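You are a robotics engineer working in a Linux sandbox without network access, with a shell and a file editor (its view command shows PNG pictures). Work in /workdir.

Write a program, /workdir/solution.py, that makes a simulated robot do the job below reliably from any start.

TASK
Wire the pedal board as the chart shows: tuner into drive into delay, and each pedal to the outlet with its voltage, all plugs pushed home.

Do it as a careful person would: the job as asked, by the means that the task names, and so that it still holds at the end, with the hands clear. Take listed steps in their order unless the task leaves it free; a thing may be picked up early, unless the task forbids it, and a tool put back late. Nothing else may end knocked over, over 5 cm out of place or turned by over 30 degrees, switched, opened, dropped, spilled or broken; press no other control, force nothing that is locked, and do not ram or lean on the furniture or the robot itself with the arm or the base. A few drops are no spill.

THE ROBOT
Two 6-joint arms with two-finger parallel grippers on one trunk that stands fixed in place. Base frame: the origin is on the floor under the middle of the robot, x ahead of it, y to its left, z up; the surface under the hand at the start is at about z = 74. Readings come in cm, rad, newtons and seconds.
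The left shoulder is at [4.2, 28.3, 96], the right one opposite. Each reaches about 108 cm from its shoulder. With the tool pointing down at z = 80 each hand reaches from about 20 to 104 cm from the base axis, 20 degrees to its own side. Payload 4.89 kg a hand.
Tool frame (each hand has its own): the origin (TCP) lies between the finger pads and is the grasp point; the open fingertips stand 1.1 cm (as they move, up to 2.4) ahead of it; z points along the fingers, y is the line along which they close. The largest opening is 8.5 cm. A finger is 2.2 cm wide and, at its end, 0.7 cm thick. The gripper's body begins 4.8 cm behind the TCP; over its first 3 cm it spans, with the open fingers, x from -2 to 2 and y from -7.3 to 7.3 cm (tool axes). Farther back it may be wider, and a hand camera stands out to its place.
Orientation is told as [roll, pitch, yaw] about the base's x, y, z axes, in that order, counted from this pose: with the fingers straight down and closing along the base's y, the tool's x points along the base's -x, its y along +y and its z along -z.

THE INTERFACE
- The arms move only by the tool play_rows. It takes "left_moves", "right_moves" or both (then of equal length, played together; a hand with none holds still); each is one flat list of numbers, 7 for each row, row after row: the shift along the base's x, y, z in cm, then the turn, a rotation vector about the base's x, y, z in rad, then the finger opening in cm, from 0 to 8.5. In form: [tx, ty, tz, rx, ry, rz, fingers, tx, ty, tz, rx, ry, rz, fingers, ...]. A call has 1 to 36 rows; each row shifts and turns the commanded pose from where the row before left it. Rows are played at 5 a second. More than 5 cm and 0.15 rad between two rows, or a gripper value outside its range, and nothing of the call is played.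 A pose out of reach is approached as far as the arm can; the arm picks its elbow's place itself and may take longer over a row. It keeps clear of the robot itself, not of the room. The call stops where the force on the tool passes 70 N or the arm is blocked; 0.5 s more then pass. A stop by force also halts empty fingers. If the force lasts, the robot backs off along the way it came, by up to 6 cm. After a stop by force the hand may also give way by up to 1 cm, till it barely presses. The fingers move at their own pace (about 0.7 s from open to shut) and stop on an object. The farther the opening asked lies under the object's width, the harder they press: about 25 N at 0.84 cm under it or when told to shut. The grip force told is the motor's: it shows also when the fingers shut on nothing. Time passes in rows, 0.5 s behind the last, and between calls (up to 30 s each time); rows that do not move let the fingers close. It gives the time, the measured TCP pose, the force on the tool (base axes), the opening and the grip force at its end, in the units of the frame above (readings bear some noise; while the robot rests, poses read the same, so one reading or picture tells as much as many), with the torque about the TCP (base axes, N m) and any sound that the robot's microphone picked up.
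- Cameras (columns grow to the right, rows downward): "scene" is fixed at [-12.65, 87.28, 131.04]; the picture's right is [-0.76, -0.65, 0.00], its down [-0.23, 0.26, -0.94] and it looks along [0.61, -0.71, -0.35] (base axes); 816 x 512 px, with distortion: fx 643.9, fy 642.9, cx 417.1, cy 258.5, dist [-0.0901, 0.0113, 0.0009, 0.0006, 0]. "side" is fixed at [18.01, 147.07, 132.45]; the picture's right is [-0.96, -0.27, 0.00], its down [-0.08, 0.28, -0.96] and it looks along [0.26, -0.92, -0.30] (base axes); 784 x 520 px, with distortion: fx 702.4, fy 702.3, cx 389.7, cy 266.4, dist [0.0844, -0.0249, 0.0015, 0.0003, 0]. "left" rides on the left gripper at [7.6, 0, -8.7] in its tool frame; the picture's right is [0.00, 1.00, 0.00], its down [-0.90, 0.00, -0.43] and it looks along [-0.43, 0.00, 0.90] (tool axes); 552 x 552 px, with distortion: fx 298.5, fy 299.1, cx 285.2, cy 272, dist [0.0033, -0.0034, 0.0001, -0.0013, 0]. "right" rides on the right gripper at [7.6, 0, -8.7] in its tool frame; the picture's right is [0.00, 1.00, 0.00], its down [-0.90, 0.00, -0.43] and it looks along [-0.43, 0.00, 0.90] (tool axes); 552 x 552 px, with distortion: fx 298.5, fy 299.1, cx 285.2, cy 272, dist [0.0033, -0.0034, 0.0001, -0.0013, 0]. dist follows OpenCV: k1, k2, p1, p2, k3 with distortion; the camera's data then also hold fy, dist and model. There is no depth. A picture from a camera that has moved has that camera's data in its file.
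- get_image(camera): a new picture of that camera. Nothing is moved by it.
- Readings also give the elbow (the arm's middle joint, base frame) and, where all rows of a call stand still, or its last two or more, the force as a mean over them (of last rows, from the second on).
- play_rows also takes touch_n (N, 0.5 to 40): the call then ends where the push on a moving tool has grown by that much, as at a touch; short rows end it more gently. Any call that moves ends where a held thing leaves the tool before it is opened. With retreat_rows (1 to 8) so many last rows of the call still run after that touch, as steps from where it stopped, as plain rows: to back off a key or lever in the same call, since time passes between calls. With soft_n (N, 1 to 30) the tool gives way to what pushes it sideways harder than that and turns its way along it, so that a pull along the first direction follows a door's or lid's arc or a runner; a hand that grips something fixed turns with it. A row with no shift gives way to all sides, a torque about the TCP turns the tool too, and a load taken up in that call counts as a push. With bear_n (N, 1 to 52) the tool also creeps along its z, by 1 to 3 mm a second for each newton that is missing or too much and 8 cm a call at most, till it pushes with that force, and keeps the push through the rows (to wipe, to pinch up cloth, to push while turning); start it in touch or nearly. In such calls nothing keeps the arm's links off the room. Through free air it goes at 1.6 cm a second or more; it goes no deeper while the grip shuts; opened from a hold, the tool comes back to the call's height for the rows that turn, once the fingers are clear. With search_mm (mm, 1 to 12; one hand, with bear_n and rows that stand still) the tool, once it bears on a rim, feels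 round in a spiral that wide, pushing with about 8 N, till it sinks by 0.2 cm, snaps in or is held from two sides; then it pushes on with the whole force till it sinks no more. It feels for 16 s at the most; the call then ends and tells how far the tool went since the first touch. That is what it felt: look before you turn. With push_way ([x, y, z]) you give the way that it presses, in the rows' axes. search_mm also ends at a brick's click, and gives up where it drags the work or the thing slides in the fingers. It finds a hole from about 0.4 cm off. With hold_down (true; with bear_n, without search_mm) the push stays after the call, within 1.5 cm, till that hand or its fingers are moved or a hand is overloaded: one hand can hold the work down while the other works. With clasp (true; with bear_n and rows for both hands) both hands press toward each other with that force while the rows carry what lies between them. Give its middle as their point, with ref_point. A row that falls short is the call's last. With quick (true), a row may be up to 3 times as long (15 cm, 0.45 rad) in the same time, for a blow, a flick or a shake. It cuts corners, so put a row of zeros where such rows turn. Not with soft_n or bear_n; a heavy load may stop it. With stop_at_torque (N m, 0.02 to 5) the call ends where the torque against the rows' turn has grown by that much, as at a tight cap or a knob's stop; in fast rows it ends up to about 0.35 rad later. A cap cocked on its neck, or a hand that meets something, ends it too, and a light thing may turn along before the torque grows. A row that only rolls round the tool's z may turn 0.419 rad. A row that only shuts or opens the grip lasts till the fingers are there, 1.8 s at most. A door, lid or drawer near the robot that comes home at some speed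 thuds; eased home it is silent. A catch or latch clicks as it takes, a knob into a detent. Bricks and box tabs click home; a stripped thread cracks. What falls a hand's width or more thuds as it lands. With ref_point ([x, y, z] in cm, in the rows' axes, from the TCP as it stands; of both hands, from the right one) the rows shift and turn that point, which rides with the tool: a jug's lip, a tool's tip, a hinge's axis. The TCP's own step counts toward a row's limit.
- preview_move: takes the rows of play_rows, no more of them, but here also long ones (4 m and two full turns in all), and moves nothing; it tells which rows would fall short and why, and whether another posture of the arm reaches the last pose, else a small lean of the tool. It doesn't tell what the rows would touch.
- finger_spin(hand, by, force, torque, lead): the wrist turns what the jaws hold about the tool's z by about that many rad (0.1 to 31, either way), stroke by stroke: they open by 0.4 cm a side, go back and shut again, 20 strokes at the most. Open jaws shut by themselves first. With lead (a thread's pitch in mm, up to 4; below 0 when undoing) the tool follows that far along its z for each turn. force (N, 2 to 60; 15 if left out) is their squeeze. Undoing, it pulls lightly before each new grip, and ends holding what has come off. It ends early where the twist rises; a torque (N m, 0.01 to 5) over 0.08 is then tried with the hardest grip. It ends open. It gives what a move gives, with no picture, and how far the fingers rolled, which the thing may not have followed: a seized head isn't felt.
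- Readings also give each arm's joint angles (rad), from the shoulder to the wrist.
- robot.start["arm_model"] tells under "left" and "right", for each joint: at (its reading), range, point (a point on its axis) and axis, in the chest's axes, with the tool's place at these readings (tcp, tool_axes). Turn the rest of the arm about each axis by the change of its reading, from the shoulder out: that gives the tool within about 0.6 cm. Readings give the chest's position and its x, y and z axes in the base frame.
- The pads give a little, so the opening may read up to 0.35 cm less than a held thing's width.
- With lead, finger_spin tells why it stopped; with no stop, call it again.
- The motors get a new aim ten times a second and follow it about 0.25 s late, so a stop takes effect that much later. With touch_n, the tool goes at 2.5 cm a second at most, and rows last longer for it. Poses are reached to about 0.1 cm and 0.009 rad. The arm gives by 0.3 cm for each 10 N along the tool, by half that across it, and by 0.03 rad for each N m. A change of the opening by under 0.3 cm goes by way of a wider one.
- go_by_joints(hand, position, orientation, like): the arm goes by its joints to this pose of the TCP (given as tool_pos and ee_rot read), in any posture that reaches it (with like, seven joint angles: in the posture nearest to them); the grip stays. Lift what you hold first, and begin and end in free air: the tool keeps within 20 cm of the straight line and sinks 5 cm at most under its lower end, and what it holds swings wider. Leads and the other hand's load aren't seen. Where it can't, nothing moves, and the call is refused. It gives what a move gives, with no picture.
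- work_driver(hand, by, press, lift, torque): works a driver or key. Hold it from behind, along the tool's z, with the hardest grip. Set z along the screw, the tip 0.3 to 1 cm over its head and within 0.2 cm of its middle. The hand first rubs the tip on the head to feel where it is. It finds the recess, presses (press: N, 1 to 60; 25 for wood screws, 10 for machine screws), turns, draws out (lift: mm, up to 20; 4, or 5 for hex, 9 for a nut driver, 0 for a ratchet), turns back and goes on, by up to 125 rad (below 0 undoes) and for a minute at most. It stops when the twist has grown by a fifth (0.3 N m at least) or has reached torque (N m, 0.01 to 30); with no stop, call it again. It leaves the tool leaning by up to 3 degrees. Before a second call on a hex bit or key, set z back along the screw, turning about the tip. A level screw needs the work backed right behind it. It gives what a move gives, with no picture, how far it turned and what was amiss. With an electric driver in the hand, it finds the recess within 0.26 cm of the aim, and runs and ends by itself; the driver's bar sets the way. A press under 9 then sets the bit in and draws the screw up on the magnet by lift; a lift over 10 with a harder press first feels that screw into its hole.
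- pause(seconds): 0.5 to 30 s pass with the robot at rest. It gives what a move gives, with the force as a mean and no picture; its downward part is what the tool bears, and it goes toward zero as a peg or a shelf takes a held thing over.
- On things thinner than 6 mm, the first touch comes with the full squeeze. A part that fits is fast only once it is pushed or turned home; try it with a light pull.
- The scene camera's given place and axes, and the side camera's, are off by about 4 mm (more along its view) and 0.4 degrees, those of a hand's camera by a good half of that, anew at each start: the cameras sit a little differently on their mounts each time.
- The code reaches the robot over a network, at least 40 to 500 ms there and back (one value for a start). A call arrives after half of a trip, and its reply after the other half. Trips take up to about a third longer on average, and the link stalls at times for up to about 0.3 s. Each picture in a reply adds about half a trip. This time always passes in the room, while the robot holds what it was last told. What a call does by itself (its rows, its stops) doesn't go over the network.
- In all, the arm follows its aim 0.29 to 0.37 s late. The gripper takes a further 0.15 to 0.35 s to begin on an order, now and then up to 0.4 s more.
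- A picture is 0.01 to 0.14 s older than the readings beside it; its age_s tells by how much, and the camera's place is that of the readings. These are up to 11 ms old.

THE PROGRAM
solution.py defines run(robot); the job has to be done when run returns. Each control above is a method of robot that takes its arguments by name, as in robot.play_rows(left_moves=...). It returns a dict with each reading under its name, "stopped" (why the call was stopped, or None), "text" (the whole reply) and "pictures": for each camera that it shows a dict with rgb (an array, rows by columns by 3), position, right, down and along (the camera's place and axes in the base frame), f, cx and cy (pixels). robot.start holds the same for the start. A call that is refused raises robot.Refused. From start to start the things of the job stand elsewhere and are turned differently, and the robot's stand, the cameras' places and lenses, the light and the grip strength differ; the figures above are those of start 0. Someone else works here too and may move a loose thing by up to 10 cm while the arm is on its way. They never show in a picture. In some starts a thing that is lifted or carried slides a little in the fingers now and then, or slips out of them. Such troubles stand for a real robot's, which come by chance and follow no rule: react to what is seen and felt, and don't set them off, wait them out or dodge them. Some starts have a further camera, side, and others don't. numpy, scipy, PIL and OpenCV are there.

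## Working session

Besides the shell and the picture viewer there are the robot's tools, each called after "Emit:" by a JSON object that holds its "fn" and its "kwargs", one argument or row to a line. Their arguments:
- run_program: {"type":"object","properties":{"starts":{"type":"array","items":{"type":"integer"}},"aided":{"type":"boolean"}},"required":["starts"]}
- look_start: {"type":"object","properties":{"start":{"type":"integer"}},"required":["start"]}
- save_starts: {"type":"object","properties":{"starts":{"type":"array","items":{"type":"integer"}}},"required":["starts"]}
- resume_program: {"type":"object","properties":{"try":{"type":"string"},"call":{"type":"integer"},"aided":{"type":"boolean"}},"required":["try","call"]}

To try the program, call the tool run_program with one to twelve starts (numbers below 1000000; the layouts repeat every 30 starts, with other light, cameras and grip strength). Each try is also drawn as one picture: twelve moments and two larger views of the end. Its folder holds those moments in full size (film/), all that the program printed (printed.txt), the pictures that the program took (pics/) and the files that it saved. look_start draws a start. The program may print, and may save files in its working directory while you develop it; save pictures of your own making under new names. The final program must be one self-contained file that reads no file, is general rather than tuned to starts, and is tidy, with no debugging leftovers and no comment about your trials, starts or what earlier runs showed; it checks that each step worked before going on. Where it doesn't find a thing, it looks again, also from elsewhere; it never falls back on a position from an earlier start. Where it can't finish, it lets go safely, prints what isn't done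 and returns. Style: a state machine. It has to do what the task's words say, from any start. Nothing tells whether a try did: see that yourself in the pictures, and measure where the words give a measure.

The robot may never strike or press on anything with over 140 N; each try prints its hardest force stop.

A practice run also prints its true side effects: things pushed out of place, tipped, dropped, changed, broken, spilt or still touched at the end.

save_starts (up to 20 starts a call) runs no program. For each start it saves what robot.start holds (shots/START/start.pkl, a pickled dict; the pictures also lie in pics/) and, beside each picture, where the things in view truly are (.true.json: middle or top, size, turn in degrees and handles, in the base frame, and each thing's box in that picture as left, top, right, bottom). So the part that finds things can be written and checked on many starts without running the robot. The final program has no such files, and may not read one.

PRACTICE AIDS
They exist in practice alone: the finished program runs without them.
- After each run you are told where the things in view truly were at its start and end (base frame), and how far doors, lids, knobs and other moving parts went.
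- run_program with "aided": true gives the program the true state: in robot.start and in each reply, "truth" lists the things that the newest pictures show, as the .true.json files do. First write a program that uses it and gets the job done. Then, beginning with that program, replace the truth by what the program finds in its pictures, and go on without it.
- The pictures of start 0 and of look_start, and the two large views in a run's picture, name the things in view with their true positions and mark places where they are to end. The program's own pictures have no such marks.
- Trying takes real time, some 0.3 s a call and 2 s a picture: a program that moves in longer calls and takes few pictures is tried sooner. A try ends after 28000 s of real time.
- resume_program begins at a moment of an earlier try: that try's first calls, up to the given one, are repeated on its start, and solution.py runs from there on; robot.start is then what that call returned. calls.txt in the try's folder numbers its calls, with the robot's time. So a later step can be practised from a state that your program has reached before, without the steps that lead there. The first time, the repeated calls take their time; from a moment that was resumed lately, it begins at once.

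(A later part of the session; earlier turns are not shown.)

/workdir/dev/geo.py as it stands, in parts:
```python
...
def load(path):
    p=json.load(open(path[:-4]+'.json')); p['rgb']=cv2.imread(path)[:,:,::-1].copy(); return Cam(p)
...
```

View /workdir/dev/m1.png

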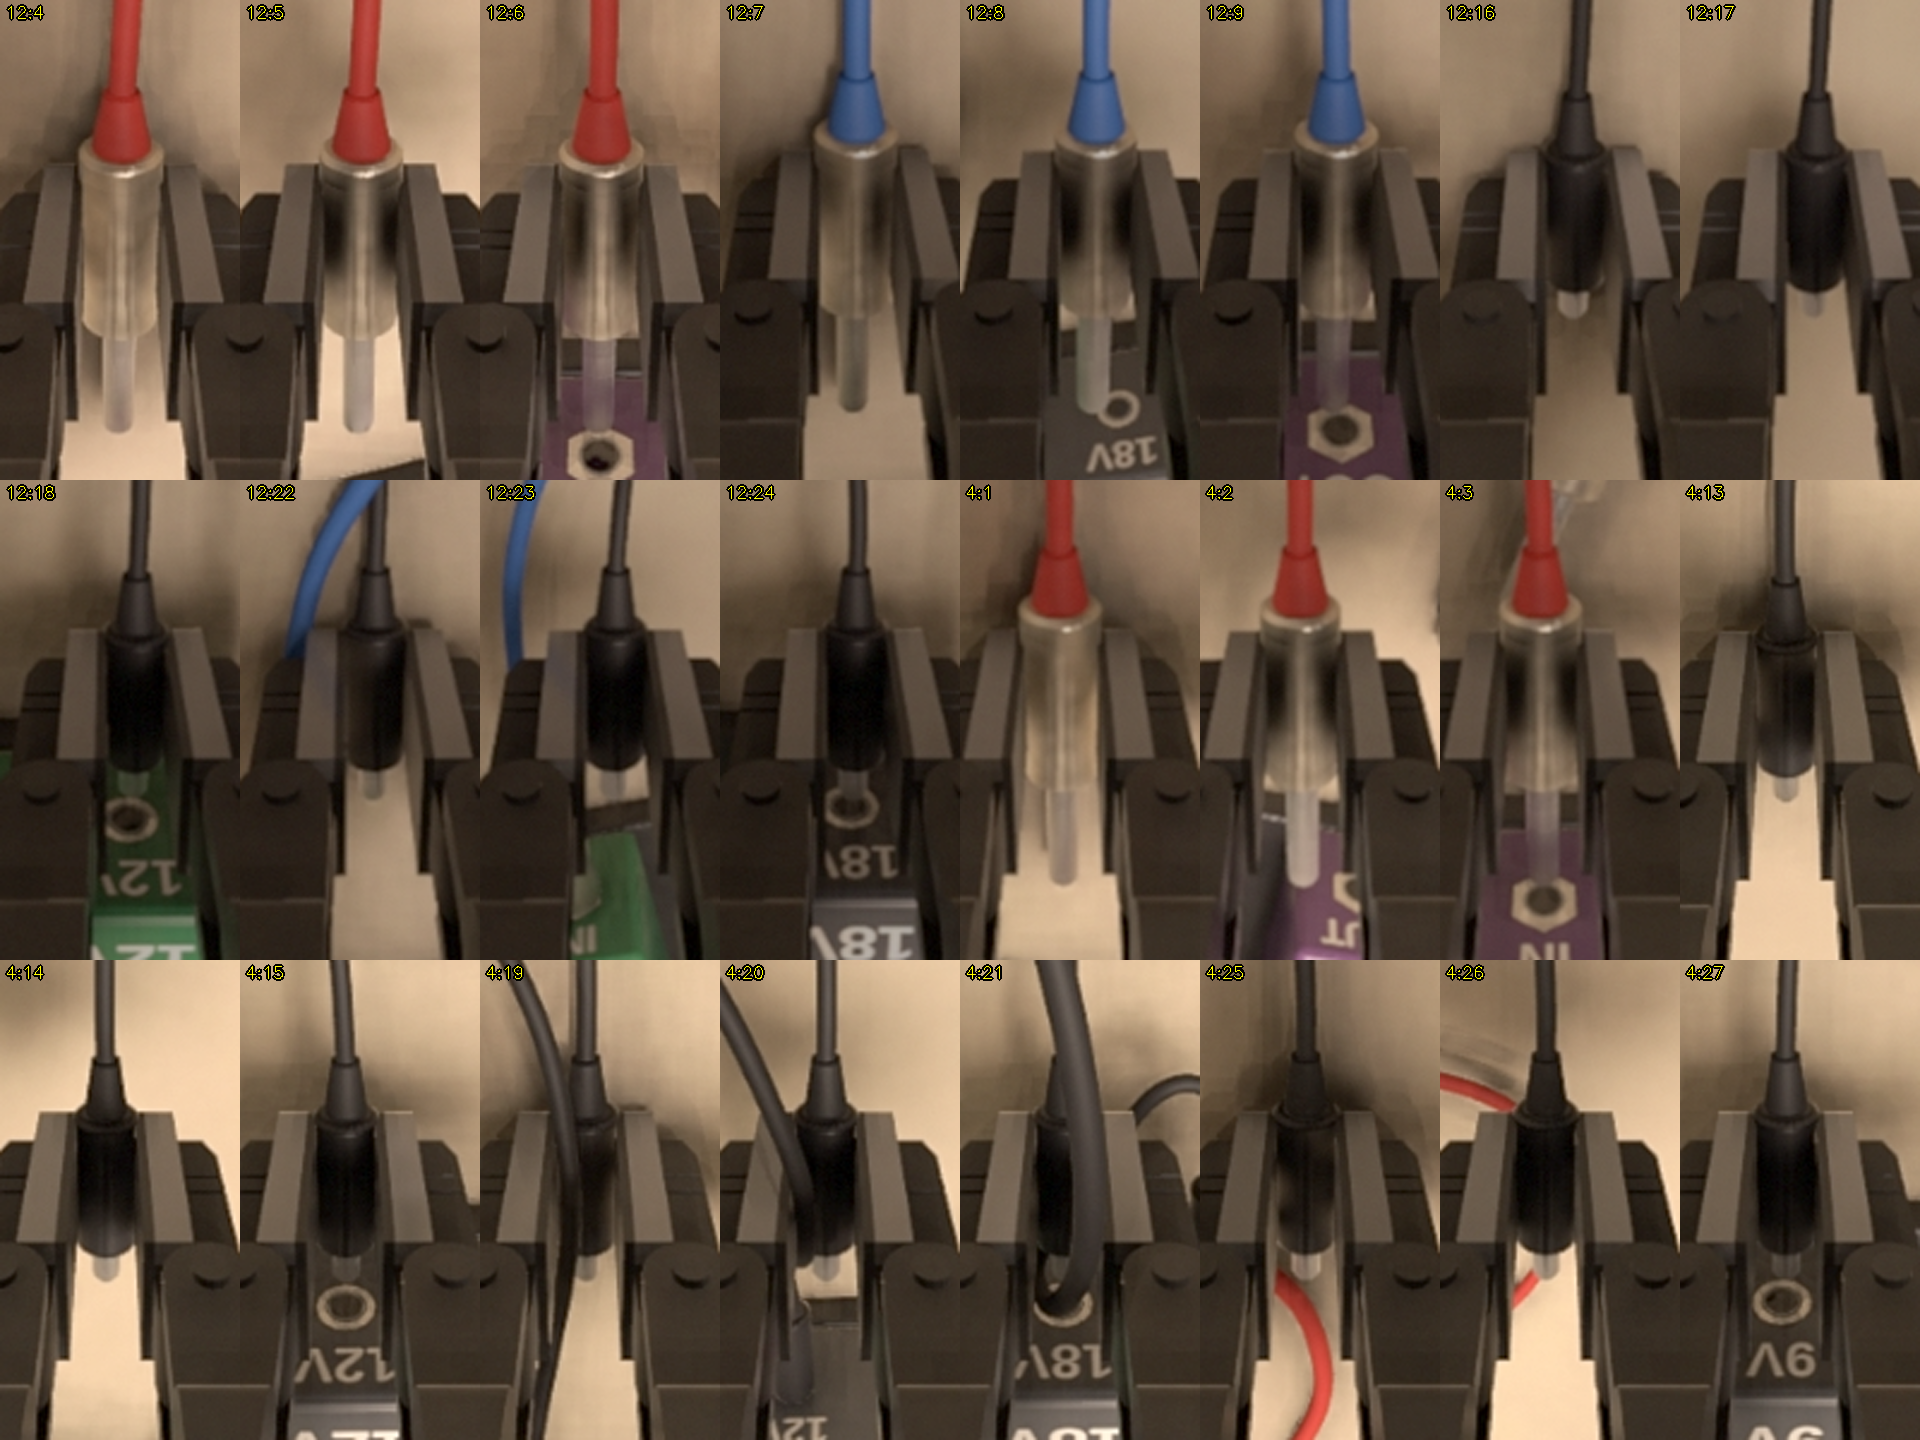

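```bash
cd /workdir; ls; ls dev dev/parts runs; cat dev/parts/a_base.py
```

```text
dev
pics
runs
shots
solution.py
start0
dev:
ba0.py
geo.py
lib0.py
m1.png
m2.png
mont.py
parts
simcal.py
t1.py
t2.py
t3.py
t4.py
t5.py

dev/parts:
a_base.py
c_arms.py
x_aided.py

runs:
002_start0
003_start0
004_start1
004_start12
004_start19
004_start4
"""Wire the pedal board: tuner -> drive -> delay, and each pedal to the outlet with its voltage.

Lengths are in cm, angles in rad, forces in N. The hand cameras find the board and the leads;
every plug is then gripped from above, carried to its socket and pushed home.
"""
from dataclasses import dataclass, field

import cv2
import numpy as np
from scipy import ndimage, optimize
from scipy.spatial.transform import Rotation

HANDS = ("left", "right")
SIDE = {"left": 1.0, "right": -1.0}
UP = np.array([0.0, 0.0, 1.0])

# The board: where each socket lies along the row, to the left of the row's middle.
SOCKETS = {
    "tuner in": 21.9, "tuner 9V": 18.9, "tuner out": 15.9,
    "drive in": 9.7, "drive 18V": 6.7, "drive out": 3.7,
    "supply 9V": -3.1, "supply 12V": -6.1, "supply 18V": -9.1,
    "delay in": -15.9, "delay 12V": -18.9, "delay out": -21.9,
}
SOCKET_HEIGHT = 3.4
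PEDAL_HEIGHT = 5.4
PLATE_HALF_WIDTH, PLATE_DEPTH = 26.3, 13.5
TABLE_GUESS = 74.0

# The chart: the colour of each lead and the sockets it joins, left one first.
CHART = (
    ("red", "tuner out", "drive in"),
    ("blue", "drive out", "delay in"),
    ("black", "supply 12V", "delay 12V"),
    ("black", "drive 18V", "supply 18V"),
    ("black", "tuner 9V", "supply 9V"),
)

# The hand.
OPEN = 8.5
FINGER_LENGTH = 2.36      # nearly shut fingertips, ahead of the TCP
FINGER_HALF_WIDTH = 1.1
FINGER_THICKNESS = 0.7
STIFFNESS = 28.0          # N for each cm that the arm is held back
WRIST_HEIGHT = 24.2       # first wrist joint over the TCP, fingers down
ARM_LENGTH, WRIST_REACH, WRIST_OFFSET = 81.0, 10.0, 13.4


@dataclass(frozen=True)
class Shape:
    """A kind of plug. Places along it count from the front of its body towards its tip."""
    pin: float
    pin_radius: float
    body: float
    radius: float
    boot: float
    boot_radii: tuple
    cable_radius: float
    grip: float

    @property
    def tail(self):
        return -self.body - self.boot


JACK = Shape(pin=3.0, pin_radius=0.32, body=3.6, radius=0.69, boot=1.0,
             boot_radii=(0.26, 0.48), cable_radius=0.21, grip=-1.9)
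BARREL = Shape(pin=0.95, pin_radius=0.275, body=2.8, radius=0.55, boot=1.05,
               boot_radii=(0.22, 0.37), cable_radius=0.15, grip=-1.6)
SHAPES = {"red": JACK, "blue": JACK, "black": BARREL}


def heading(yaw):
    return np.array([np.cos(yaw), np.sin(yaw), 0.0])


def leftward(yaw):
    return np.array([-np.sin(yaw), np.cos(yaw), 0.0])


def wrap(angle):
    return (angle + np.pi) % (2 * np.pi) - np.pi


def turn(yaw, pitch=0.0):
    return Rotation.from_euler("xyz", [0.0, pitch, yaw])


# ---------------------------------------------------------------------------------------------
# Cameras
# ---------------------------------------------------------------------------------------------

class View:
    """A hand camera's picture and pose; `mount` corrects the pose (shift, then turn)."""

    OPEN_GRIPPER = np.array([[0, 402], [78, 380], [142, 306], [202, 306], [204, 368], [165, 445],
                             [195, 458], [375, 458], [405, 445], [366, 368], [368, 306],
                             [428, 306], [492, 380], [552, 402], [552, 552], [0, 552]]) / 552.0

    def __init__(self, picture, mount=(0.0,) * 6):
        self.picture = picture
        self.rgb = np.ascontiguousarray(picture["rgb"])
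        u, _, vt = np.linalg.svd([picture["right"], picture["down"], picture["along"]])
        self.position = np.asarray(picture["position"], float) + np.asarray(mount[:3]) @ (u @ vt)
        self.axes = Rotation.from_rotvec(np.array(mount[3:])).as_matrix() @ u @ vt

    def project(self, points):
        local = (np.asarray(points, float) - self.position) @ self.axes.T
        depth = np.maximum(local[..., 2], 1e-3)
        x, y = np.clip(local[..., 0] / depth, -2, 2), np.clip(local[..., 1] / depth, -2, 2)
        k1, k2, p1, p2, k3 = self.picture.get("dist", (0.0,) * 5)
        r2 = x * x + y * y
        radial = 1 + r2 * (k1 + r2 * (k2 + r2 * k3))
        xd = x * radial + 2 * p1 * x * y + p2 * (r2 + 2 * x * x)
        yd = y * radial + p1 * (r2 + 2 * y * y) + 2 * p2 * x * y
        f = self.picture["f"]
        return np.stack([f * xd + self.picture["cx"],
                         self.picture.get("fy", f) * yd + self.picture["cy"]], axis=-1)

    def sample(self, points, image=None, order=cv2.INTER_CUBIC):
        """The picture's values at a 2-D array of points in the room."""
        pixels = self.project(points).astype(np.float32)
        image = self.rgb if image is None else image
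        return cv2.remap(image, pixels[..., 0], pixels[..., 1], order).astype(np.float32)

    def sees(self, points):
        """Which of a 2-D array of points are in the picture and clear of the open gripper."""
        rows, columns = self.rgb.shape[:2]
        mask = np.zeros((rows, columns), np.uint8)
        mask[3:-3, 3:-3] = 1
        cv2.fillPoly(mask, [np.int32(self.OPEN_GRIPPER * [columns, rows])], 0)
        return self.sample(points, mask, cv2.INTER_NEAREST) > 0


class Grid:
    """A level grid of points: rows run along `yaw`, columns to the left of it."""

    def __init__(self, origin, yaw, ahead, across, step):
        self.origin, self.yaw, self.step = np.asarray(origin, float), yaw, step
        self.ahead = np.arange(ahead[0], ahead[1] + step / 2, step)
        self.across = np.arange(across[0], across[1] + step / 2, step)
        self.points = (self.origin + self.ahead[:, None, None] * heading(yaw)
                       + self.across[None, :, None] * leftward(yaw))

    def read(self, image, points, outside=0.0):
        """The values of an image on this grid at any points of the room."""
        offset = np.asarray(points)[..., :2] - self.origin[:2]
        rows = (offset @ heading(self.yaw)[:2] - self.ahead[0]) / self.step
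        columns = (offset @ leftward(self.yaw)[:2] - self.across[0]) / self.step
        values = ndimage.map_coordinates(image, [rows.ravel(), columns.ravel()], order=1,
                                         cval=outside, output=np.float32)
        return values.reshape(rows.shape)


# ---------------------------------------------------------------------------------------------
# The board
# ---------------------------------------------------------------------------------------------

@dataclass
class Board:
    """The middle of the row of sockets, and the way in which plugs go in."""
    middle: np.ndarray
    yaw: float

    @property
    def table(self):
        return self.middle[2] - SOCKET_HEIGHT

    def socket(self, name):
        return self.middle + SOCKETS[name] * leftward(self.yaw)

    def place(self, ahead, across, height):
        return (self.middle + ahead * heading(self.yaw) + across * leftward(self.yaw)
                + (height - SOCKET_HEIGHT) * UP)

    def local(self, points):
        """How far points lie ahead of the sockets' face and to the left of its middle."""
        offset = np.asarray(points)[..., :2] - self.middle[:2]
        return offset @ heading(self.yaw)[:2], offset @ leftward(self.yaw)[:2]

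    def distance(self, points):
        """How far points lie from the board, seen from above."""
        ahead, across = self.local(points)
        return np.hypot(np.maximum(np.maximum(-0.6 - ahead, ahead - PLATE_DEPTH), 0),
                        np.maximum(np.abs(across) - PLATE_HALF_WIDTH, 0))


def spot_board(views):
    """A rough board from the tops of the purple drive and the green delay, or None."""
    grid = Grid([0, 0, TABLE_GUESS + PEDAL_HEIGHT], 0.0, (35, 115), (-60, 60), 0.25)
    found = {}
    for name in ("drive 18V", "delay 12V"):
        mask = np.zeros(grid.points.shape[:2], bool)
        for view in views:
            red, green, blue = np.moveaxis(view.sample(grid.points), -1, 0) + 10
            if name == "delay 12V":
                coloured = (green > 1.2 * red) & (green > 1.2 * blue)
            else:
                coloured = (red > 1.2 * green) & (blue > 1.1 * green)
            mask |= coloured & view.sees(grid.points)
        cover = cv2.blur(mask.astype(np.float32), (int(9 / grid.step), int(13 / grid.step)))
        found[name] = np.roll(cover, -int(round(SOCKETS[name] / grid.step)), axis=1)
    both = np.sqrt(np.maximum(found["drive 18V"] * found["delay 12V"], 0))
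    row, column = np.unravel_index(np.argmax(both), both.shape)
    if both[row, column] < 0.25:
        return None
    return Board(grid.points[row, column] - [4.5, 0, PEDAL_HEIGHT - SOCKET_HEIGHT], 0.0)


def match_sockets(view, board):
    """The board, moved to where its row of dark holes in bright rings fits the picture best."""
    grid = Grid(board.middle, board.yaw, (-9, 9), (-28, 28), 0.08)
    grey = cv2.cvtColor(view.rgb, cv2.COLOR_RGB2GRAY)
    ring = [view.sample(grid.points + 0.46 * (np.cos(a) * leftward(board.yaw) + np.sin(a) * UP), grey)
            for a in np.arange(8) * np.pi / 4]
    ring, hole = np.min(ring, axis=0), view.sample(grid.points, grey)
    contrast = np.clip((ring - hole) / (ring + hole + 20), 0, 0.35) * view.sees(grid.points)
    contrast = cv2.GaussianBlur(contrast, (0, 0), 1.0)
    shifts = Grid(board.middle, board.yaw, (-5, 5), (-4.5, 4.5), 0.1).points
    best = (0.0, None)
    for yaw in board.yaw + np.arange(-0.16, 0.161, 0.01):
        score = sum(grid.read(contrast, shifts + across * leftward(yaw)) for across in SOCKETS.values())
        index = np.unravel_index(np.argmax(score), score.shape)
        if score[index] > best[0]:
            best = (score[index], Board(shifts[index], yaw))
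    return best[1] if best[0] > 0.8 else None


def find_hole(view, board, name, reach=0.6):
    """The pixel of an empty socket's middle, looked for within `reach` of its place, or None."""
    step, half = 0.025, 21
    span = np.arange(-reach - half * step, reach + (half + 0.5) * step, step)
    middle, side = board.socket(name), leftward(board.yaw)
    points = middle + span[:, None, None] * UP + span[None, :, None] * side
    ray = middle - view.position
    if ray @ heading(board.yaw) < 0.42 * np.linalg.norm(ray) or not view.sees(points).all():
        return None
    radius = np.hypot(*np.mgrid[-half:half + 1, -half:half + 1]) * step
    template = np.clip((radius - 0.33) / 0.1, -1, 1).astype(np.float32)
    score = cv2.matchTemplate(view.sample(points).mean(axis=2), template, cv2.TM_CCOEFF_NORMED,
                              mask=(radius < 0.5).astype(np.float32))
    score = np.nan_to_num(score, nan=0.0, posinf=0.0, neginf=0.0)
    row, column = np.unravel_index(np.argmax(score), score.shape)
    if score[row, column] < 0.9 or not 0 < min(row, column) <= max(row, column) < len(score) - 1:
        return None
    height = span[row + half] + step * peak_offset(score[row - 1:row + 2, column])
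    across = span[column + half] + step * peak_offset(score[row, column - 1:column + 2])
    return view.project(middle + height * UP + across * side)


def peak_offset(three):
    return 0.5 * (three[0] - three[2]) / min(three[0] - 2 * three[1] + three[2], -1e-9)


def calibrate(shots, board, mounts):
    """Fit the board and both cameras' mounts to the holes in `shots`, pairs of hand and picture.

    Returns the board, the mounts and, for each hand, in how many of its pictures the fit holds.
    """
    def unpack(values):
        return Board(values[:3], values[3]), {"left": values[4:10], "right": values[10:16]}

    def misses(values):
        trial, trial_mounts = unpack(values)
        return [View(picture, trial_mounts[hand]).project([trial.socket(name) for name in holes])
                - np.array(list(holes.values())) for hand, picture, holes in sightings]

    def residuals(values):
        mount_spread = np.tile([0.2] * 3 + [0.004] * 3, 2)
        return np.concatenate([miss.ravel() / 0.3 for miss in misses(values)]
                              + [values[4:] / mount_spread, [(values[2] - SOCKET_HEIGHT - TABLE_GUESS) / 0.5]])

    values = np.concatenate([board.middle, [board.yaw], mounts["left"], mounts["right"]])
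    for reach in (0.7, 0.35):
        board, mounts = unpack(values)
        sightings = []
        for hand, picture in shots:
            view = View(picture, mounts[hand])
            holes = {name: find_hole(view, board, name, reach) for name in SOCKETS}
            holes = {name: pixel for name, pixel in holes.items() if pixel is not None}
            if holes:
                sightings.append((hand, picture, holes))
        values = optimize.least_squares(residuals, values, loss="soft_l1", x_scale="jac").x
    good = dict.fromkeys(HANDS, 0)
    for (hand, _, _), miss in zip(sightings, misses(values)):
        good[hand] += int(np.sum(np.linalg.norm(miss, axis=1) < 0.8) >= 2)
    return *unpack(values), good
```

```bash
cd /workdir; cat dev/parts/c_arms.py; cat dev/parts/x_aided.py; cat dev/geo.py; cat dev/mont.py
```

```text
# ---------------------------------------------------------------------------------------------
# The arms
# ---------------------------------------------------------------------------------------------

@dataclass
class Pose:
    position: np.ndarray
    yaw: float = 0.0
    pitch: float = 0.0

    def shifted(self, shift):
        return Pose(self.position + shift, self.yaw, self.pitch)

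    def at_height(self, z):
        return self.shifted((z - self.position[2]) * UP)


class Arms:
    """Moves the hands through poses, and keeps track of what they were last told."""

    def __init__(self, robot):
        self.robot, self.reading = robot, robot.start
        self.mounts = {hand: np.zeros(6) for hand in HANDS}
        self.openings = {hand: min(self.width(hand), OPEN) for hand in HANDS}
        self.aims = {hand: self.pose(hand) for hand in HANDS}
        self.told_turns = {hand: self.rotation(hand) for hand in HANDS}
        chest = np.array(robot.start["chest position"])
        axes = np.array(robot.start["chest axes"])
        self.bases = {hand: chest + robot.start["arm_model"][hand]["point"][0] @ axes for hand in HANDS}

    def position(self, hand):
        return np.array(self.reading[hand + "_tool_pos"], float)

    def rotation(self, hand):
        return Rotation.from_euler("xyz", self.reading[hand + "_ee_rot"])

    def pose(self, hand):
        _, pitch, yaw = self.reading[hand + "_ee_rot"]
        return Pose(self.position(hand), yaw, pitch)

    def width(self, hand):
        return self.reading[hand + "_gripper_width"]

    def force(self, hand):
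        return np.array(self.reading.get(hand + "_mean force", self.reading[hand + "_force"]), float)

    def slack(self, hand, pose):
        """How much farther than `pose` the arm could stretch; below 0 it is out of reach."""
        tool = turn(pose.yaw, pose.pitch).apply(UP)
        wrist = pose.position + (WRIST_HEIGHT - WRIST_REACH) * tool - self.bases[hand]
        radial = np.sqrt(max(wrist[0] ** 2 + wrist[1] ** 2 - WRIST_OFFSET ** 2, 1.0))
        return ARM_LENGTH - np.hypot(radial - WRIST_REACH, wrist[2] + WRIST_REACH)

    def look(self, hand):
        return View(self.robot.get_image(camera=hand)["pictures"][hand], self.mounts[hand])

    def move(self, paths, openings=None, step=4.5, rest=0, **options):
        """Take each hand in `paths` through its list of poses. True unless the move was stopped."""
        self.openings.update(openings or {})
        tracks = {hand: self.track(self.aims[hand], path, step) for hand, path in paths.items()}
        count = max(len(track) for track in tracks.values()) + rest
        tracks = {hand: track + track[-1:] * (count - len(track)) for hand, track in tracks.items()}
        for first in range(0, count, 36):
            parts = {hand: track[first:first + 36] for hand, track in tracks.items()}
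            rows = {hand + "_moves": self.rows(hand, part) for hand, part in parts.items()}
            self.reading = self.robot.play_rows(**rows, **options)
            stopped = self.reading["stopped"] is not None
            for hand, part in parts.items():
                self.take_note(hand, part[-1], stopped)
            if stopped:
                return False
        return True

    def grip(self, hand, opening):
        self.move({hand: [self.aims[hand]]}, {hand: opening})
        return self.width(hand)

    @staticmethod
    def track(start, path, step):
        """Poses along a path, one for each row."""
        track = []
        for goal in path:
            shift, yaw, pitch = goal.position - start.position, goal.yaw - start.yaw, goal.pitch - start.pitch
            count = int(max(1, np.ceil(np.linalg.norm(shift) / step), np.ceil(np.hypot(yaw, pitch) / 0.13)))
            track += [Pose(start.position + part * shift, start.yaw + part * yaw, start.pitch + part * pitch)
                      for part in np.arange(1, count + 1) / count]
            start = goal
        return track

    def rows(self, hand, track):
        rows, position, rotation = [], self.aims[hand].position, self.told_turns[hand]
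        for pose in track:
            twist = (turn(pose.yaw, pose.pitch) * rotation.inv()).as_rotvec()
            twist *= min(1.0, 0.149 / max(np.linalg.norm(twist), 1e-9))
            rows += [*(pose.position - position), *twist, self.openings[hand]]
            position, rotation = pose.position, Rotation.from_rotvec(twist) * rotation
        return [float(value) for value in rows]

    def take_note(self, hand, goal, stopped):
        """Update the commanded pose: it is the goal, unless the hand shows that it is not."""
        miss = self.position(hand) - goal.position
        free = np.linalg.norm(self.force(hand)) < 2.5
        if stopped or (free and np.linalg.norm(miss) > 0.5):
            pose = self.pose(hand)
            if abs(pose.yaw - goal.yaw) > np.pi and abs(pose.yaw) > 2.5:
                pose.yaw = goal.yaw + wrap(pose.yaw - goal.yaw)
            self.aims[hand], self.told_turns[hand] = pose, self.rotation(hand)
            return
        self.aims[hand], self.told_turns[hand] = goal, turn(goal.yaw, goal.pitch)
        if free:
            self.aims[hand] = goal.shifted(0.25 * miss)
            twist = (self.rotation(hand) * self.told_turns[hand].inv()).as_rotvec()
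            self.told_turns[hand] = Rotation.from_rotvec(0.25 * twist) * self.told_turns[hand]


def tplugs(reply):
    out=[];lead=None;k=-1
    for t in reply['truth']:
        if 'lead' in t['name']: lead=t;k+=1
        elif 'plug' in t['name']:
            col='black' if 'power' in t['name'] else lead['name'].split()[0]
            c=np.array(t['centre']); yaw=np.radians(t['yaw']+90); sh=SHAPES[col]; half=(sh.pin-sh.tail)/2
            ends=np.array(lead['corners'])
            d=lambda y: np.min(np.linalg.norm(ends[:,:2]-(c-half*heading(y))[:2],axis=1))
            if d(yaw+np.pi)<d(yaw): yaw=wrap(yaw+np.pi)
            out.append(dict(lead=k,col=col,front=c+(half-sh.pin)*heading(yaw),yaw=wrap(yaw),tilt=t['tilt']))
    return out
class Spy:
    def __init__(s,r): s.r=r; s.start=r.start; s.log=[]
    def play_rows(s,**k):
        o=s.r.play_rows(**k); s.log.append({a:b for a,b in o.items() if a!='pictures'}); return o
    def get_image(s,**k):
        o=s.r.get_image(**k); s.pic=o; s.log.append(dict(o,camera=k['camera'])); return o
def run(robot):
    import pickle
    robot=Spy(robot)
    try: main(robot)
    finally: pickle.dump(robot.log,open('log.pkl','wb'))
def main(robot):
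    A=Arms(robot)
    A.move({h:[Pose(np.array([60,20*SIDE[h],104.]))] for h in HANDS},dict.fromkeys(HANDS,OPEN))
    board=spot_board([A.look(h) for h in HANDS]); print(board)
    def park(h): return Pose(board.place(-20,SIDE[h]*44,28))
    shots=[]
    for h in HANDS:
        o=[x for x in HANDS if x!=h][0]
        for k,(d,z,yaw,pitch) in enumerate([(9,12,0,-0.7),(1,10.5,0.8,-0.4),(1,10.5,-0.8,-0.4),(1.5,10.5,0,0)]):
            p=Pose(board.place(0,SIDE[h]*13,z)-d*heading(board.yaw+yaw),board.yaw+yaw,pitch)
            A.move({h:[p],o:[park(o)]} if k==0 else {h:[p]}); v=A.look(h); shots.append((h,v.picture))
            if k==0 and h=='left': board=match_sockets(v,board); print(board)
    board,A.mounts,good=calibrate(shots,board,A.mounts); print(board,A.mounts,good)
    h='right'
    def use(hn,p):
        o=[x for x in HANDS if x!=hn][0]
        A.move({hn:[p],o:[park(o)]},{hn:OPEN})
    for lead,(col,sa,sb) in zip((0,1,4,3,2),CHART):
        sh=SHAPES[col]
        ps=[p for p in tplugs(robot.pic)]
        idx=[i for i,p in enumerate(ps) if p['lead']==lead]
        idx.sort(key=lambda i:-ps[i]['front'][1])
        jobs=list(zip(idx,(sa,sb)))
        jobs.sort(key=lambda j:-abs(ps[j[0]]['front'][1]-board.socket(j[1])[1]))
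        for i,s in jobs:
            p=tplugs(robot.pic)[i]; S=board.socket(s)
            h=max(HANDS,key=lambda h:min(A.slack(h,Pose(p['front']+2*UP)),A.slack(h,Pose(S+[-1.5,0,2]))))
            print('==',col,s,h,np.round(p['front'],1),round(p['yaw'],2),p['tilt'],[round(A.slack(h,Pose(q)),1) for q in(p['front']+2*UP,S+[-1.5,0,2])])
            use(h,Pose(np.array([board.middle[0]-15,(S[1]+p['front'][1])/2,board.table+28]))); A.look(h)
            p=tplugs(robot.pic)[i]; g=p['front']+sh.grip*heading(p['yaw'])
            A.move({h:[Pose(g+4*heading(p['yaw']),p['yaw']).at_height(board.table+11)]}); A.look(h)
            p=tplugs(robot.pic)[i]; g=Pose(p['front']+sh.grip*heading(p['yaw']),p['yaw']); z0=board.table+FINGER_LENGTH
            A.move({h:[g.at_height(z0+6)]*2+[g.at_height(z0+2)]},{h:2*sh.radius+0.9})
            ok=A.move({h:[g.at_height(z0+0.12)]},step=0.5,rest=2); f=A.force(h)
            w=A.grip(h,0); z=A.position(h)[2]-board.table-sh.radius
            print('  down',ok,f,'w',w,A.reading[h+'_grip_force'],'dz',round(z,2))
            def inhand(tag):
                A.look(h); p=tplugs(robot.pic)[i]; q=A.rotation(h).inv().apply(p['front']-A.position(h))
                print('  ',tag,'in hand',np.round(q-[-sh.grip,0,-z],2),'tilt',p['tilt'],'yaw',round(np.degrees(wrap(p['yaw']-A.pose(h).yaw))),'w',A.width(h),A.force(h)); return p
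            inhand('grip')
            pre=Pose(S-(sh.pin+0.6-sh.grip)*heading(board.yaw)+z*UP,board.yaw); zc=board.table+8.5
            way=[g.at_height(zc)]
            if g.position[0]>board.middle[0]-8: way.append(Pose(np.array([board.middle[0]-8,g.position[1],zc]),g.yaw))
            A.move({h:way},step=2); inhand('lift')
            A.move({h:[pre.at_height(zc),pre]},step=2); p=inhand('pre')
            if abs(p['front'][2]-S[2])<1 and A.width(h)>0.9:
                pre=pre.shifted((S[2]-p['front'][2])*UP*(abs(p['front'][2]-S[2])>0.12))
                A.move({h:[pre.shifted(1.05*heading(board.yaw))]},step=0.3,rest=2); print('   probe',np.round(A.position(h)-pre.position-[0.6,0,0],2),A.force(h))
                if A.force(h)[0]>-10:
                    A.move({h:[pre.shifted((0.6+sh.pin+0.75)*heading(board.yaw))]},step=0.4,rest=2); print('   push',np.round(A.position(h)-pre.position-[0.6+sh.pin,0,0],2),A.force(h))
                    A.move({h:[Pose(A.position(h),board.yaw).shifted(0.1*heading(board.yaw))]},step=0.4)
            A.grip(h,2*sh.radius+0.9); A.move({h:[A.aims[h].at_height(board.table+11)]}); A.move({h:[Pose(S+[2,0,0]).at_height(board.table+11)]},{h:OPEN}); A.look(h)
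            p=tplugs(robot.pic)[i]; print('   end',np.round(p['front']-S,2),p['tilt'],round(p['yaw'],2))
    use(h,Pose(board.place(-15,0,28))); A.look(h)
import numpy as np, cv2, json, pickle
class Cam:
    def __init__(s,p):
        s.pos=np.array(p['position'],float)
        R=np.array([p['right'],p['down'],p['along']],float)
        u,_,vt=np.linalg.svd(R); s.R=u@vt
        s.K=np.array([[p['f'],0,p['cx']],[0,p.get('fy',p['f']),p['cy']],[0,0,1.]])
        s.dist=np.array(p.get('dist',np.zeros(5)),float)
        s.rgb=p.get('rgb')
    def proj(s,P):
        P=np.asarray(P,float).reshape(-1,3)
        q=(P-s.pos)@s.R.T
        return cv2.projectPoints(q,np.zeros(3),np.zeros(3),s.K,s.dist)[0].reshape(-1,2)
    def ray(s,uv):
        n=cv2.undistortPoints(np.asarray(uv,float).reshape(-1,1,2),s.K,s.dist).reshape(-1,2)
        d=np.c_[n,np.ones(len(n))]@s.R
        return d/np.linalg.norm(d,axis=1,keepdims=True)
    def atz(s,uv,z):
        d=s.ray(uv); return s.pos+d*((z-s.pos[2])/d[:,2])[:,None]
def load(path):
    p=json.load(open(path[:-4]+'.json')); p['rgb']=cv2.imread(path)[:,:,::-1].copy(); return Cam(p)
def tri(cams,uvs):
    A=np.zeros((3,3));b=np.zeros(3)
    for c,uv in zip(cams,uvs):
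        d=c.ray(uv)[0]; M=np.eye(3)-np.outer(d,d); A+=M; b+=M@c.pos
    return np.linalg.solve(A,b)
def ortho(c,z,x0,x1,y0,y1,res):
    xs=np.arange(x1,x0,-res); ys=np.arange(y1,y0,-res)
    X,Y=np.meshgrid(xs,ys,indexing='ij')
    uv=c.proj(np.c_[X.ravel(),Y.ravel(),np.full(X.size,z)]).reshape(*X.shape,2).astype(np.float32)
    return cv2.remap(c.rgb,uv[...,0],uv[...,1],cv2.INTER_CUBIC)
import sys,cv2,numpy as np
def mont(ims,cols,scale=1.0,labels=None):
    out=[]
    h=max(i.shape[0] for i in ims); w=max(i.shape[1] for i in ims)
    for k,i in enumerate(ims):
        c=np.zeros((h,w,3),np.uint8); c[:i.shape[0],:i.shape[1]]=i
        c=cv2.resize(c,None,fx=scale,fy=scale,interpolation=cv2.INTER_AREA if scale<1 else cv2.INTER_CUBIC)
        if labels: cv2.putText(c,str(labels[k]),(5,18),0,0.55,(0,0,0),3); cv2.putText(c,str(labels[k]),(5,18),0,0.55,(0,255,255),1)
        out.append(c)
    while len(out)%cols: out.append(np.zeros_like(out[0]))
    return np.vstack([np.hstack(out[r:r+cols]) for r in range(0,len(out),cols)])
if __name__=='__main__':
    o,cols,scale=sys.argv[1],int(sys.argv[2]),float(sys.argv[3])
    fs=sys.argv[4:]
    cv2.imwrite(o,mont([cv2.imread(f) for f in fs],cols,scale,[f[-28:] for f in fs]))
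```

```bash
cd /workdir; ls runs/004_start12 runs/004_start12/pics | head -120; python3 - <<'E'
import pickle
L=pickle.load(open('runs/004_start12/log.pkl','rb'))
print(len(L))
for e in L[:4]:
    print({k:(v if k not in('pictures','truth','text') else '..') for k,v in e.items()})
e=[e for e in L if 'camera' in e][12]
print({k:v for k,v in e['pictures'][e['camera']].items() if k!='rgb'})
for t in e['truth']: print(t)
E
```

```text
runs/004_start12:
calls.txt
film
film.png
log.pkl
pics
printed.txt
solution.py

runs/004_start12/pics:
000_left.json
000_left.png
000_right.json
000_right.png
000_scene.json
000_scene.png
000_side.json
000_side.png
002_left.json
002_left.png
003_right.json
003_right.png
006_left.json
006_left.png
008_left.json
008_left.png
011_left.json
011_left.png
013_left.json
013_left.png
016_right.json
016_right.png
018_right.json
018_right.png
021_right.json
021_right.png
023_right.json
023_right.png
026_left.json
026_left.png
028_left.json
028_left.png
033_left.json
033_left.png
035_left.json
035_left.png
038_left.json
038_left.png
047_left.json
047_left.png
049_left.json
049_left.png
051_left.json
051_left.png
056_left.json
056_left.png
059_left.json
059_left.png
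061_left.json
061_left.png
070_left.json
070_left.png
072_right.json
072_right.png
075_right.json
075_right.png
080_right.json
080_right.png
082_right.json
082_right.png
084_right.json
084_right.png
093_right.json
093_right.png
096_right.json
096_right.png
098_right.json
098_right.png
103_right.json
103_right.png
105_right.json
105_right.png
107_right.json
107_right.png
116_right.json
116_right.png
118_right.json
118_right.png
120_right.json
120_right.png
125_right.json
125_right.png
127_right.json
127_right.png
130_right.json
130_right.png
138_right.json
138_right.png
140_right.json
140_right.png
142_right.json
142_right.png
147_right.json
147_right.png
149_right.json
149_right.png
151_right.json
151_right.png
160_right.json
160_right.png
162_left.json
162_left.png
164_left.json
164_left.png
169_left.json
169_left.png
171_left.json
171_left.png
173_left.json
173_left.png
208
{'stopped': None, 'text': '..', 'time_s': 2.4, 'left_tool_pos': [60.22, 19.99, 104.08], 'left_ee_rot': [0.002, -0.002, 0.0], 'left_force': [0.2, 0.4, 0.1], 'left_torque': [0.01, 0.01, -0.02], 'left_gripper_width': 8.53, 'left_grip_force': 0.1, 'left_joint angles': [0.155, 0.209, 0.0, 1.6, 1.812, 1.573, 0.155], 'left_elbow': [14.81, 40.23, 137.4], 'right_tool_pos': [59.94, -19.83, 104.11], 'right_ee_rot': [0.0, 0.0, 0.0], 'right_force': [0.2, 0.6, -0.6], 'right_torque': [0.01, -0.02, 0.03], 'right_gripper_width': 8.52, 'right_grip_force': 0.1, 'right_joint angles': [0.159, 0.206, 0.0, 1.604, 1.81, 1.571, 0.159], 'right_elbow': [14.6, -39.94, 137.73], "left joints allow a turn about the tool's z of": [3.142, -2.793], "right joints allow a turn about the tool's z of": [2.793, -3.142], 'chest position': [-0.01, -0.02, 96.01], 'chest axes': [[1.0, 0.0001, 0.0], [-0.0001, 1.0, 0.0001], [0.0, -0.0001, 1.0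]], 'truth': '..'}
{'stopped': None, 'text': '..', 'taken': '', 'truth': '..', 'pictures': '..', 'camera': 'left'}
{'stopped': None, 'text': '..', 'taken': '', 'truth': '..', 'pictures': '..', 'camera': 'right'}
{'stopped': None, 'text': '..', 'time_s': 5.8, 'left_tool_pos': [68.39, 13.09, 85.81], 'left_ee_rot': [-0.002, -0.693, 0.002], 'left_force': [0.0, -0.3, 0.1], 'left_torque': [0.04, 0.04, 0.01], 'left_gripper_width': 8.53, 'left_grip_force': 0.0, 'left_joint angles': [0.305, 0.604, 0.0, 1.958, 3.231, 1.765, 0.241], 'left_elbow': [28.81, 33.95, 130.75], 'right_tool_pos': [57.79, -43.94, 101.85], 'right_ee_rot': [0.004, 0.0, 0.0], 'right_force': [0.7, 0.6, -0.3], 'right_torque': [0.0, 0.0, 0.03], 'right_gripper_width': 8.52, 'right_grip_force': 0.0, 'right_joint angles': [-0.3, 0.066, 0.0, 1.824, 1.89, 1.567, -0.3], 'right_elbow': [8.83, -41.91, 138.17], "left joints allow a turn about the tool's z of": [3.142, -2.793], "right joints allow a turn about the tool's z of": [3.316, -2.618], 'chest position': [0.01, -0.02, 96.01], 'chest axes': [[1.0, -0.0001, -0.0001], [0.0001, 1.0, 0.0001], [0.0001, -0.0001, 1.0]], 'truth': '..'}
{'position': array([59.46, 20.71, 85.37]), 'right': array([0.4493, 0.8933, 0.0027]), 'down': array([ 0.805 , -0.4062,  0.4323]), 'along': array([ 0.3874, -0.1921, -0.9017]), 'f': 298.5, 'cx': 285.2, 'cy': 272.0, 'fy': 299.1, 'dist': array([ 0.0033, -0.0034,  0.0001, -0.0013,  0.    ]), 'model': 'radial', 'age_s': 0.036}
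{'name': 'red patch lead', 'centre': [54.3, 18.1, 74.3], 'corners': [[63.8, 19.0, 74.7], [51.1, 23.1, 74.2], [48.4, 17.3, 74.2], [59.4, 10.0, 74.7]], 'top_z': 74.7}
{'name': 'jack plug', 'centre': [67.0, 17.0, 74.7], 'size': [1.4, 1.4, 7.6], 'yaw': -122.0, 'tilt': 90, 'foot_top_z': [73.8, 75.6]}
{'name': 'jack plug', 'centre': [62.7, 8.3, 74.7], 'size': [1.4, 1.4, 7.6], 'yaw': -117.0, 'tilt': 90, 'foot_top_z': [74.0, 75.4]}
{'name': 'blue patch lead', 'centre': [56.3, -14.0, 74.8], 'corners': [[65.2, -10.7, 74.7], [52.3, -9.7, 74.6], [50.8, -16.3, 74.9], [63.4, -20.1, 74.7]], 'top_z': 75.4}
{'name': 'jack plug', 'centre': [68.8, -11.5, 74.7], 'size': [1.4, 1.4, 7.6], 'yaw': -101.0, 'tilt': 90, 'foot_top_z': [74.0, 75.4]}
{'name': 'jack plug', 'centre': [67.0, -20.8, 74.7], 'size': [1.4, 1.4, 7.6], 'yaw': -101.0, 'tilt': 90, 'foot_top_z': [74.0, 75.4]}
{'name': 'power lead', 'centre': [62.2, 20.4, 74.4], 'corners': [[71.4, 21.8, 74.6], [65.2, 29.3, 74.6], [56.1, 20.8, 74.5], [61.1, 15.0, 74.2]], 'top_z': 75.5}
{'name': 'power plug', 'centre': [67.0, 30.8, 74.6], 'size': [1.2, 1.2, 4.8], 'yaw': -51.0, 'tilt': 90, 'foot_top_z': [74.0, 75.2]}
{'name': 'power plug', 'centre': [73.2, 23.3, 74.6], 'size': [1.2, 1.2, 4.8], 'yaw': -51.0, 'tilt': 90, 'foot_top_z': [73.9, 75.3]}
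{'name': 'power lead', 'centre': [58.6, -8.4, 74.2], 'corners': [[68.2, -6.1, 74.6], [54.6, -3.7, 74.2], [52.7, -10.4, 74.2], [65.7, -15.3, 74.6]], 'top_z': 74.6}
{'name': 'power plug', 'centre': [70.4, -6.7, 74.6], 'size': [1.2, 1.2, 4.8], 'yaw': -105.0, 'tilt': 90, 'foot_top_z': [74.0, 75.2]}
{'name': 'power plug', 'centre': [67.9, -15.9, 74.6], 'size': [1.2, 1.2, 4.8], 'yaw': -105.0, 'tilt': 90, 'foot_top_z': [74.0, 75.2]}
{'name': 'power lead', 'centre': [47.1, -20.5, 74.0], 'corners': [[56.9, -19.3, 74.6], [44.0, -15.3, 73.9], [41.0, -21.8, 73.4], [53.3, -28.2, 74.6]], 'top_z': 74.6}
{'name': 'power plug', 'centre': [59.0, -20.2, 74.6], 'size': [1.2, 1.2, 4.8], 'yaw': -112.0, 'tilt': 90, 'foot_top_z': [74.0, 75.2]}
{'name': 'power plug', 'centre': [55.4, -29.0, 74.6], 'size': [1.2, 1.2, 4.8], 'yaw': -112.0, 'tilt': 90, 'foot_top_z': [74.0, 75.2]}
{'name': 'wiring chart', 'centre': [104.2, 1.9, 87.3], 'size': [42.0, 19.3, 26.5], 'yaw': -82.0, 'tilt': 0, 'foot_top_z': [74.0, 100.5]}
```

View /workdir/start0/pics/000_scene.png

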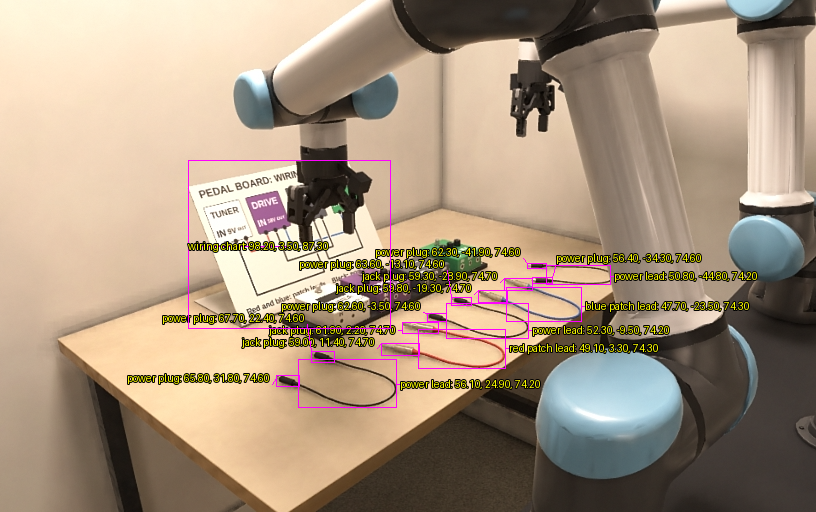

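```bash
cd /workdir; P=runs/004_start12/pics; python3 dev/mont.py dev/m1.png 3 0.9 $P/026_left.png $P/028_left.png $P/072_right.png $P/116_right.png $P/118_right.png $P/162_left.png
```

```text
(no output)
```

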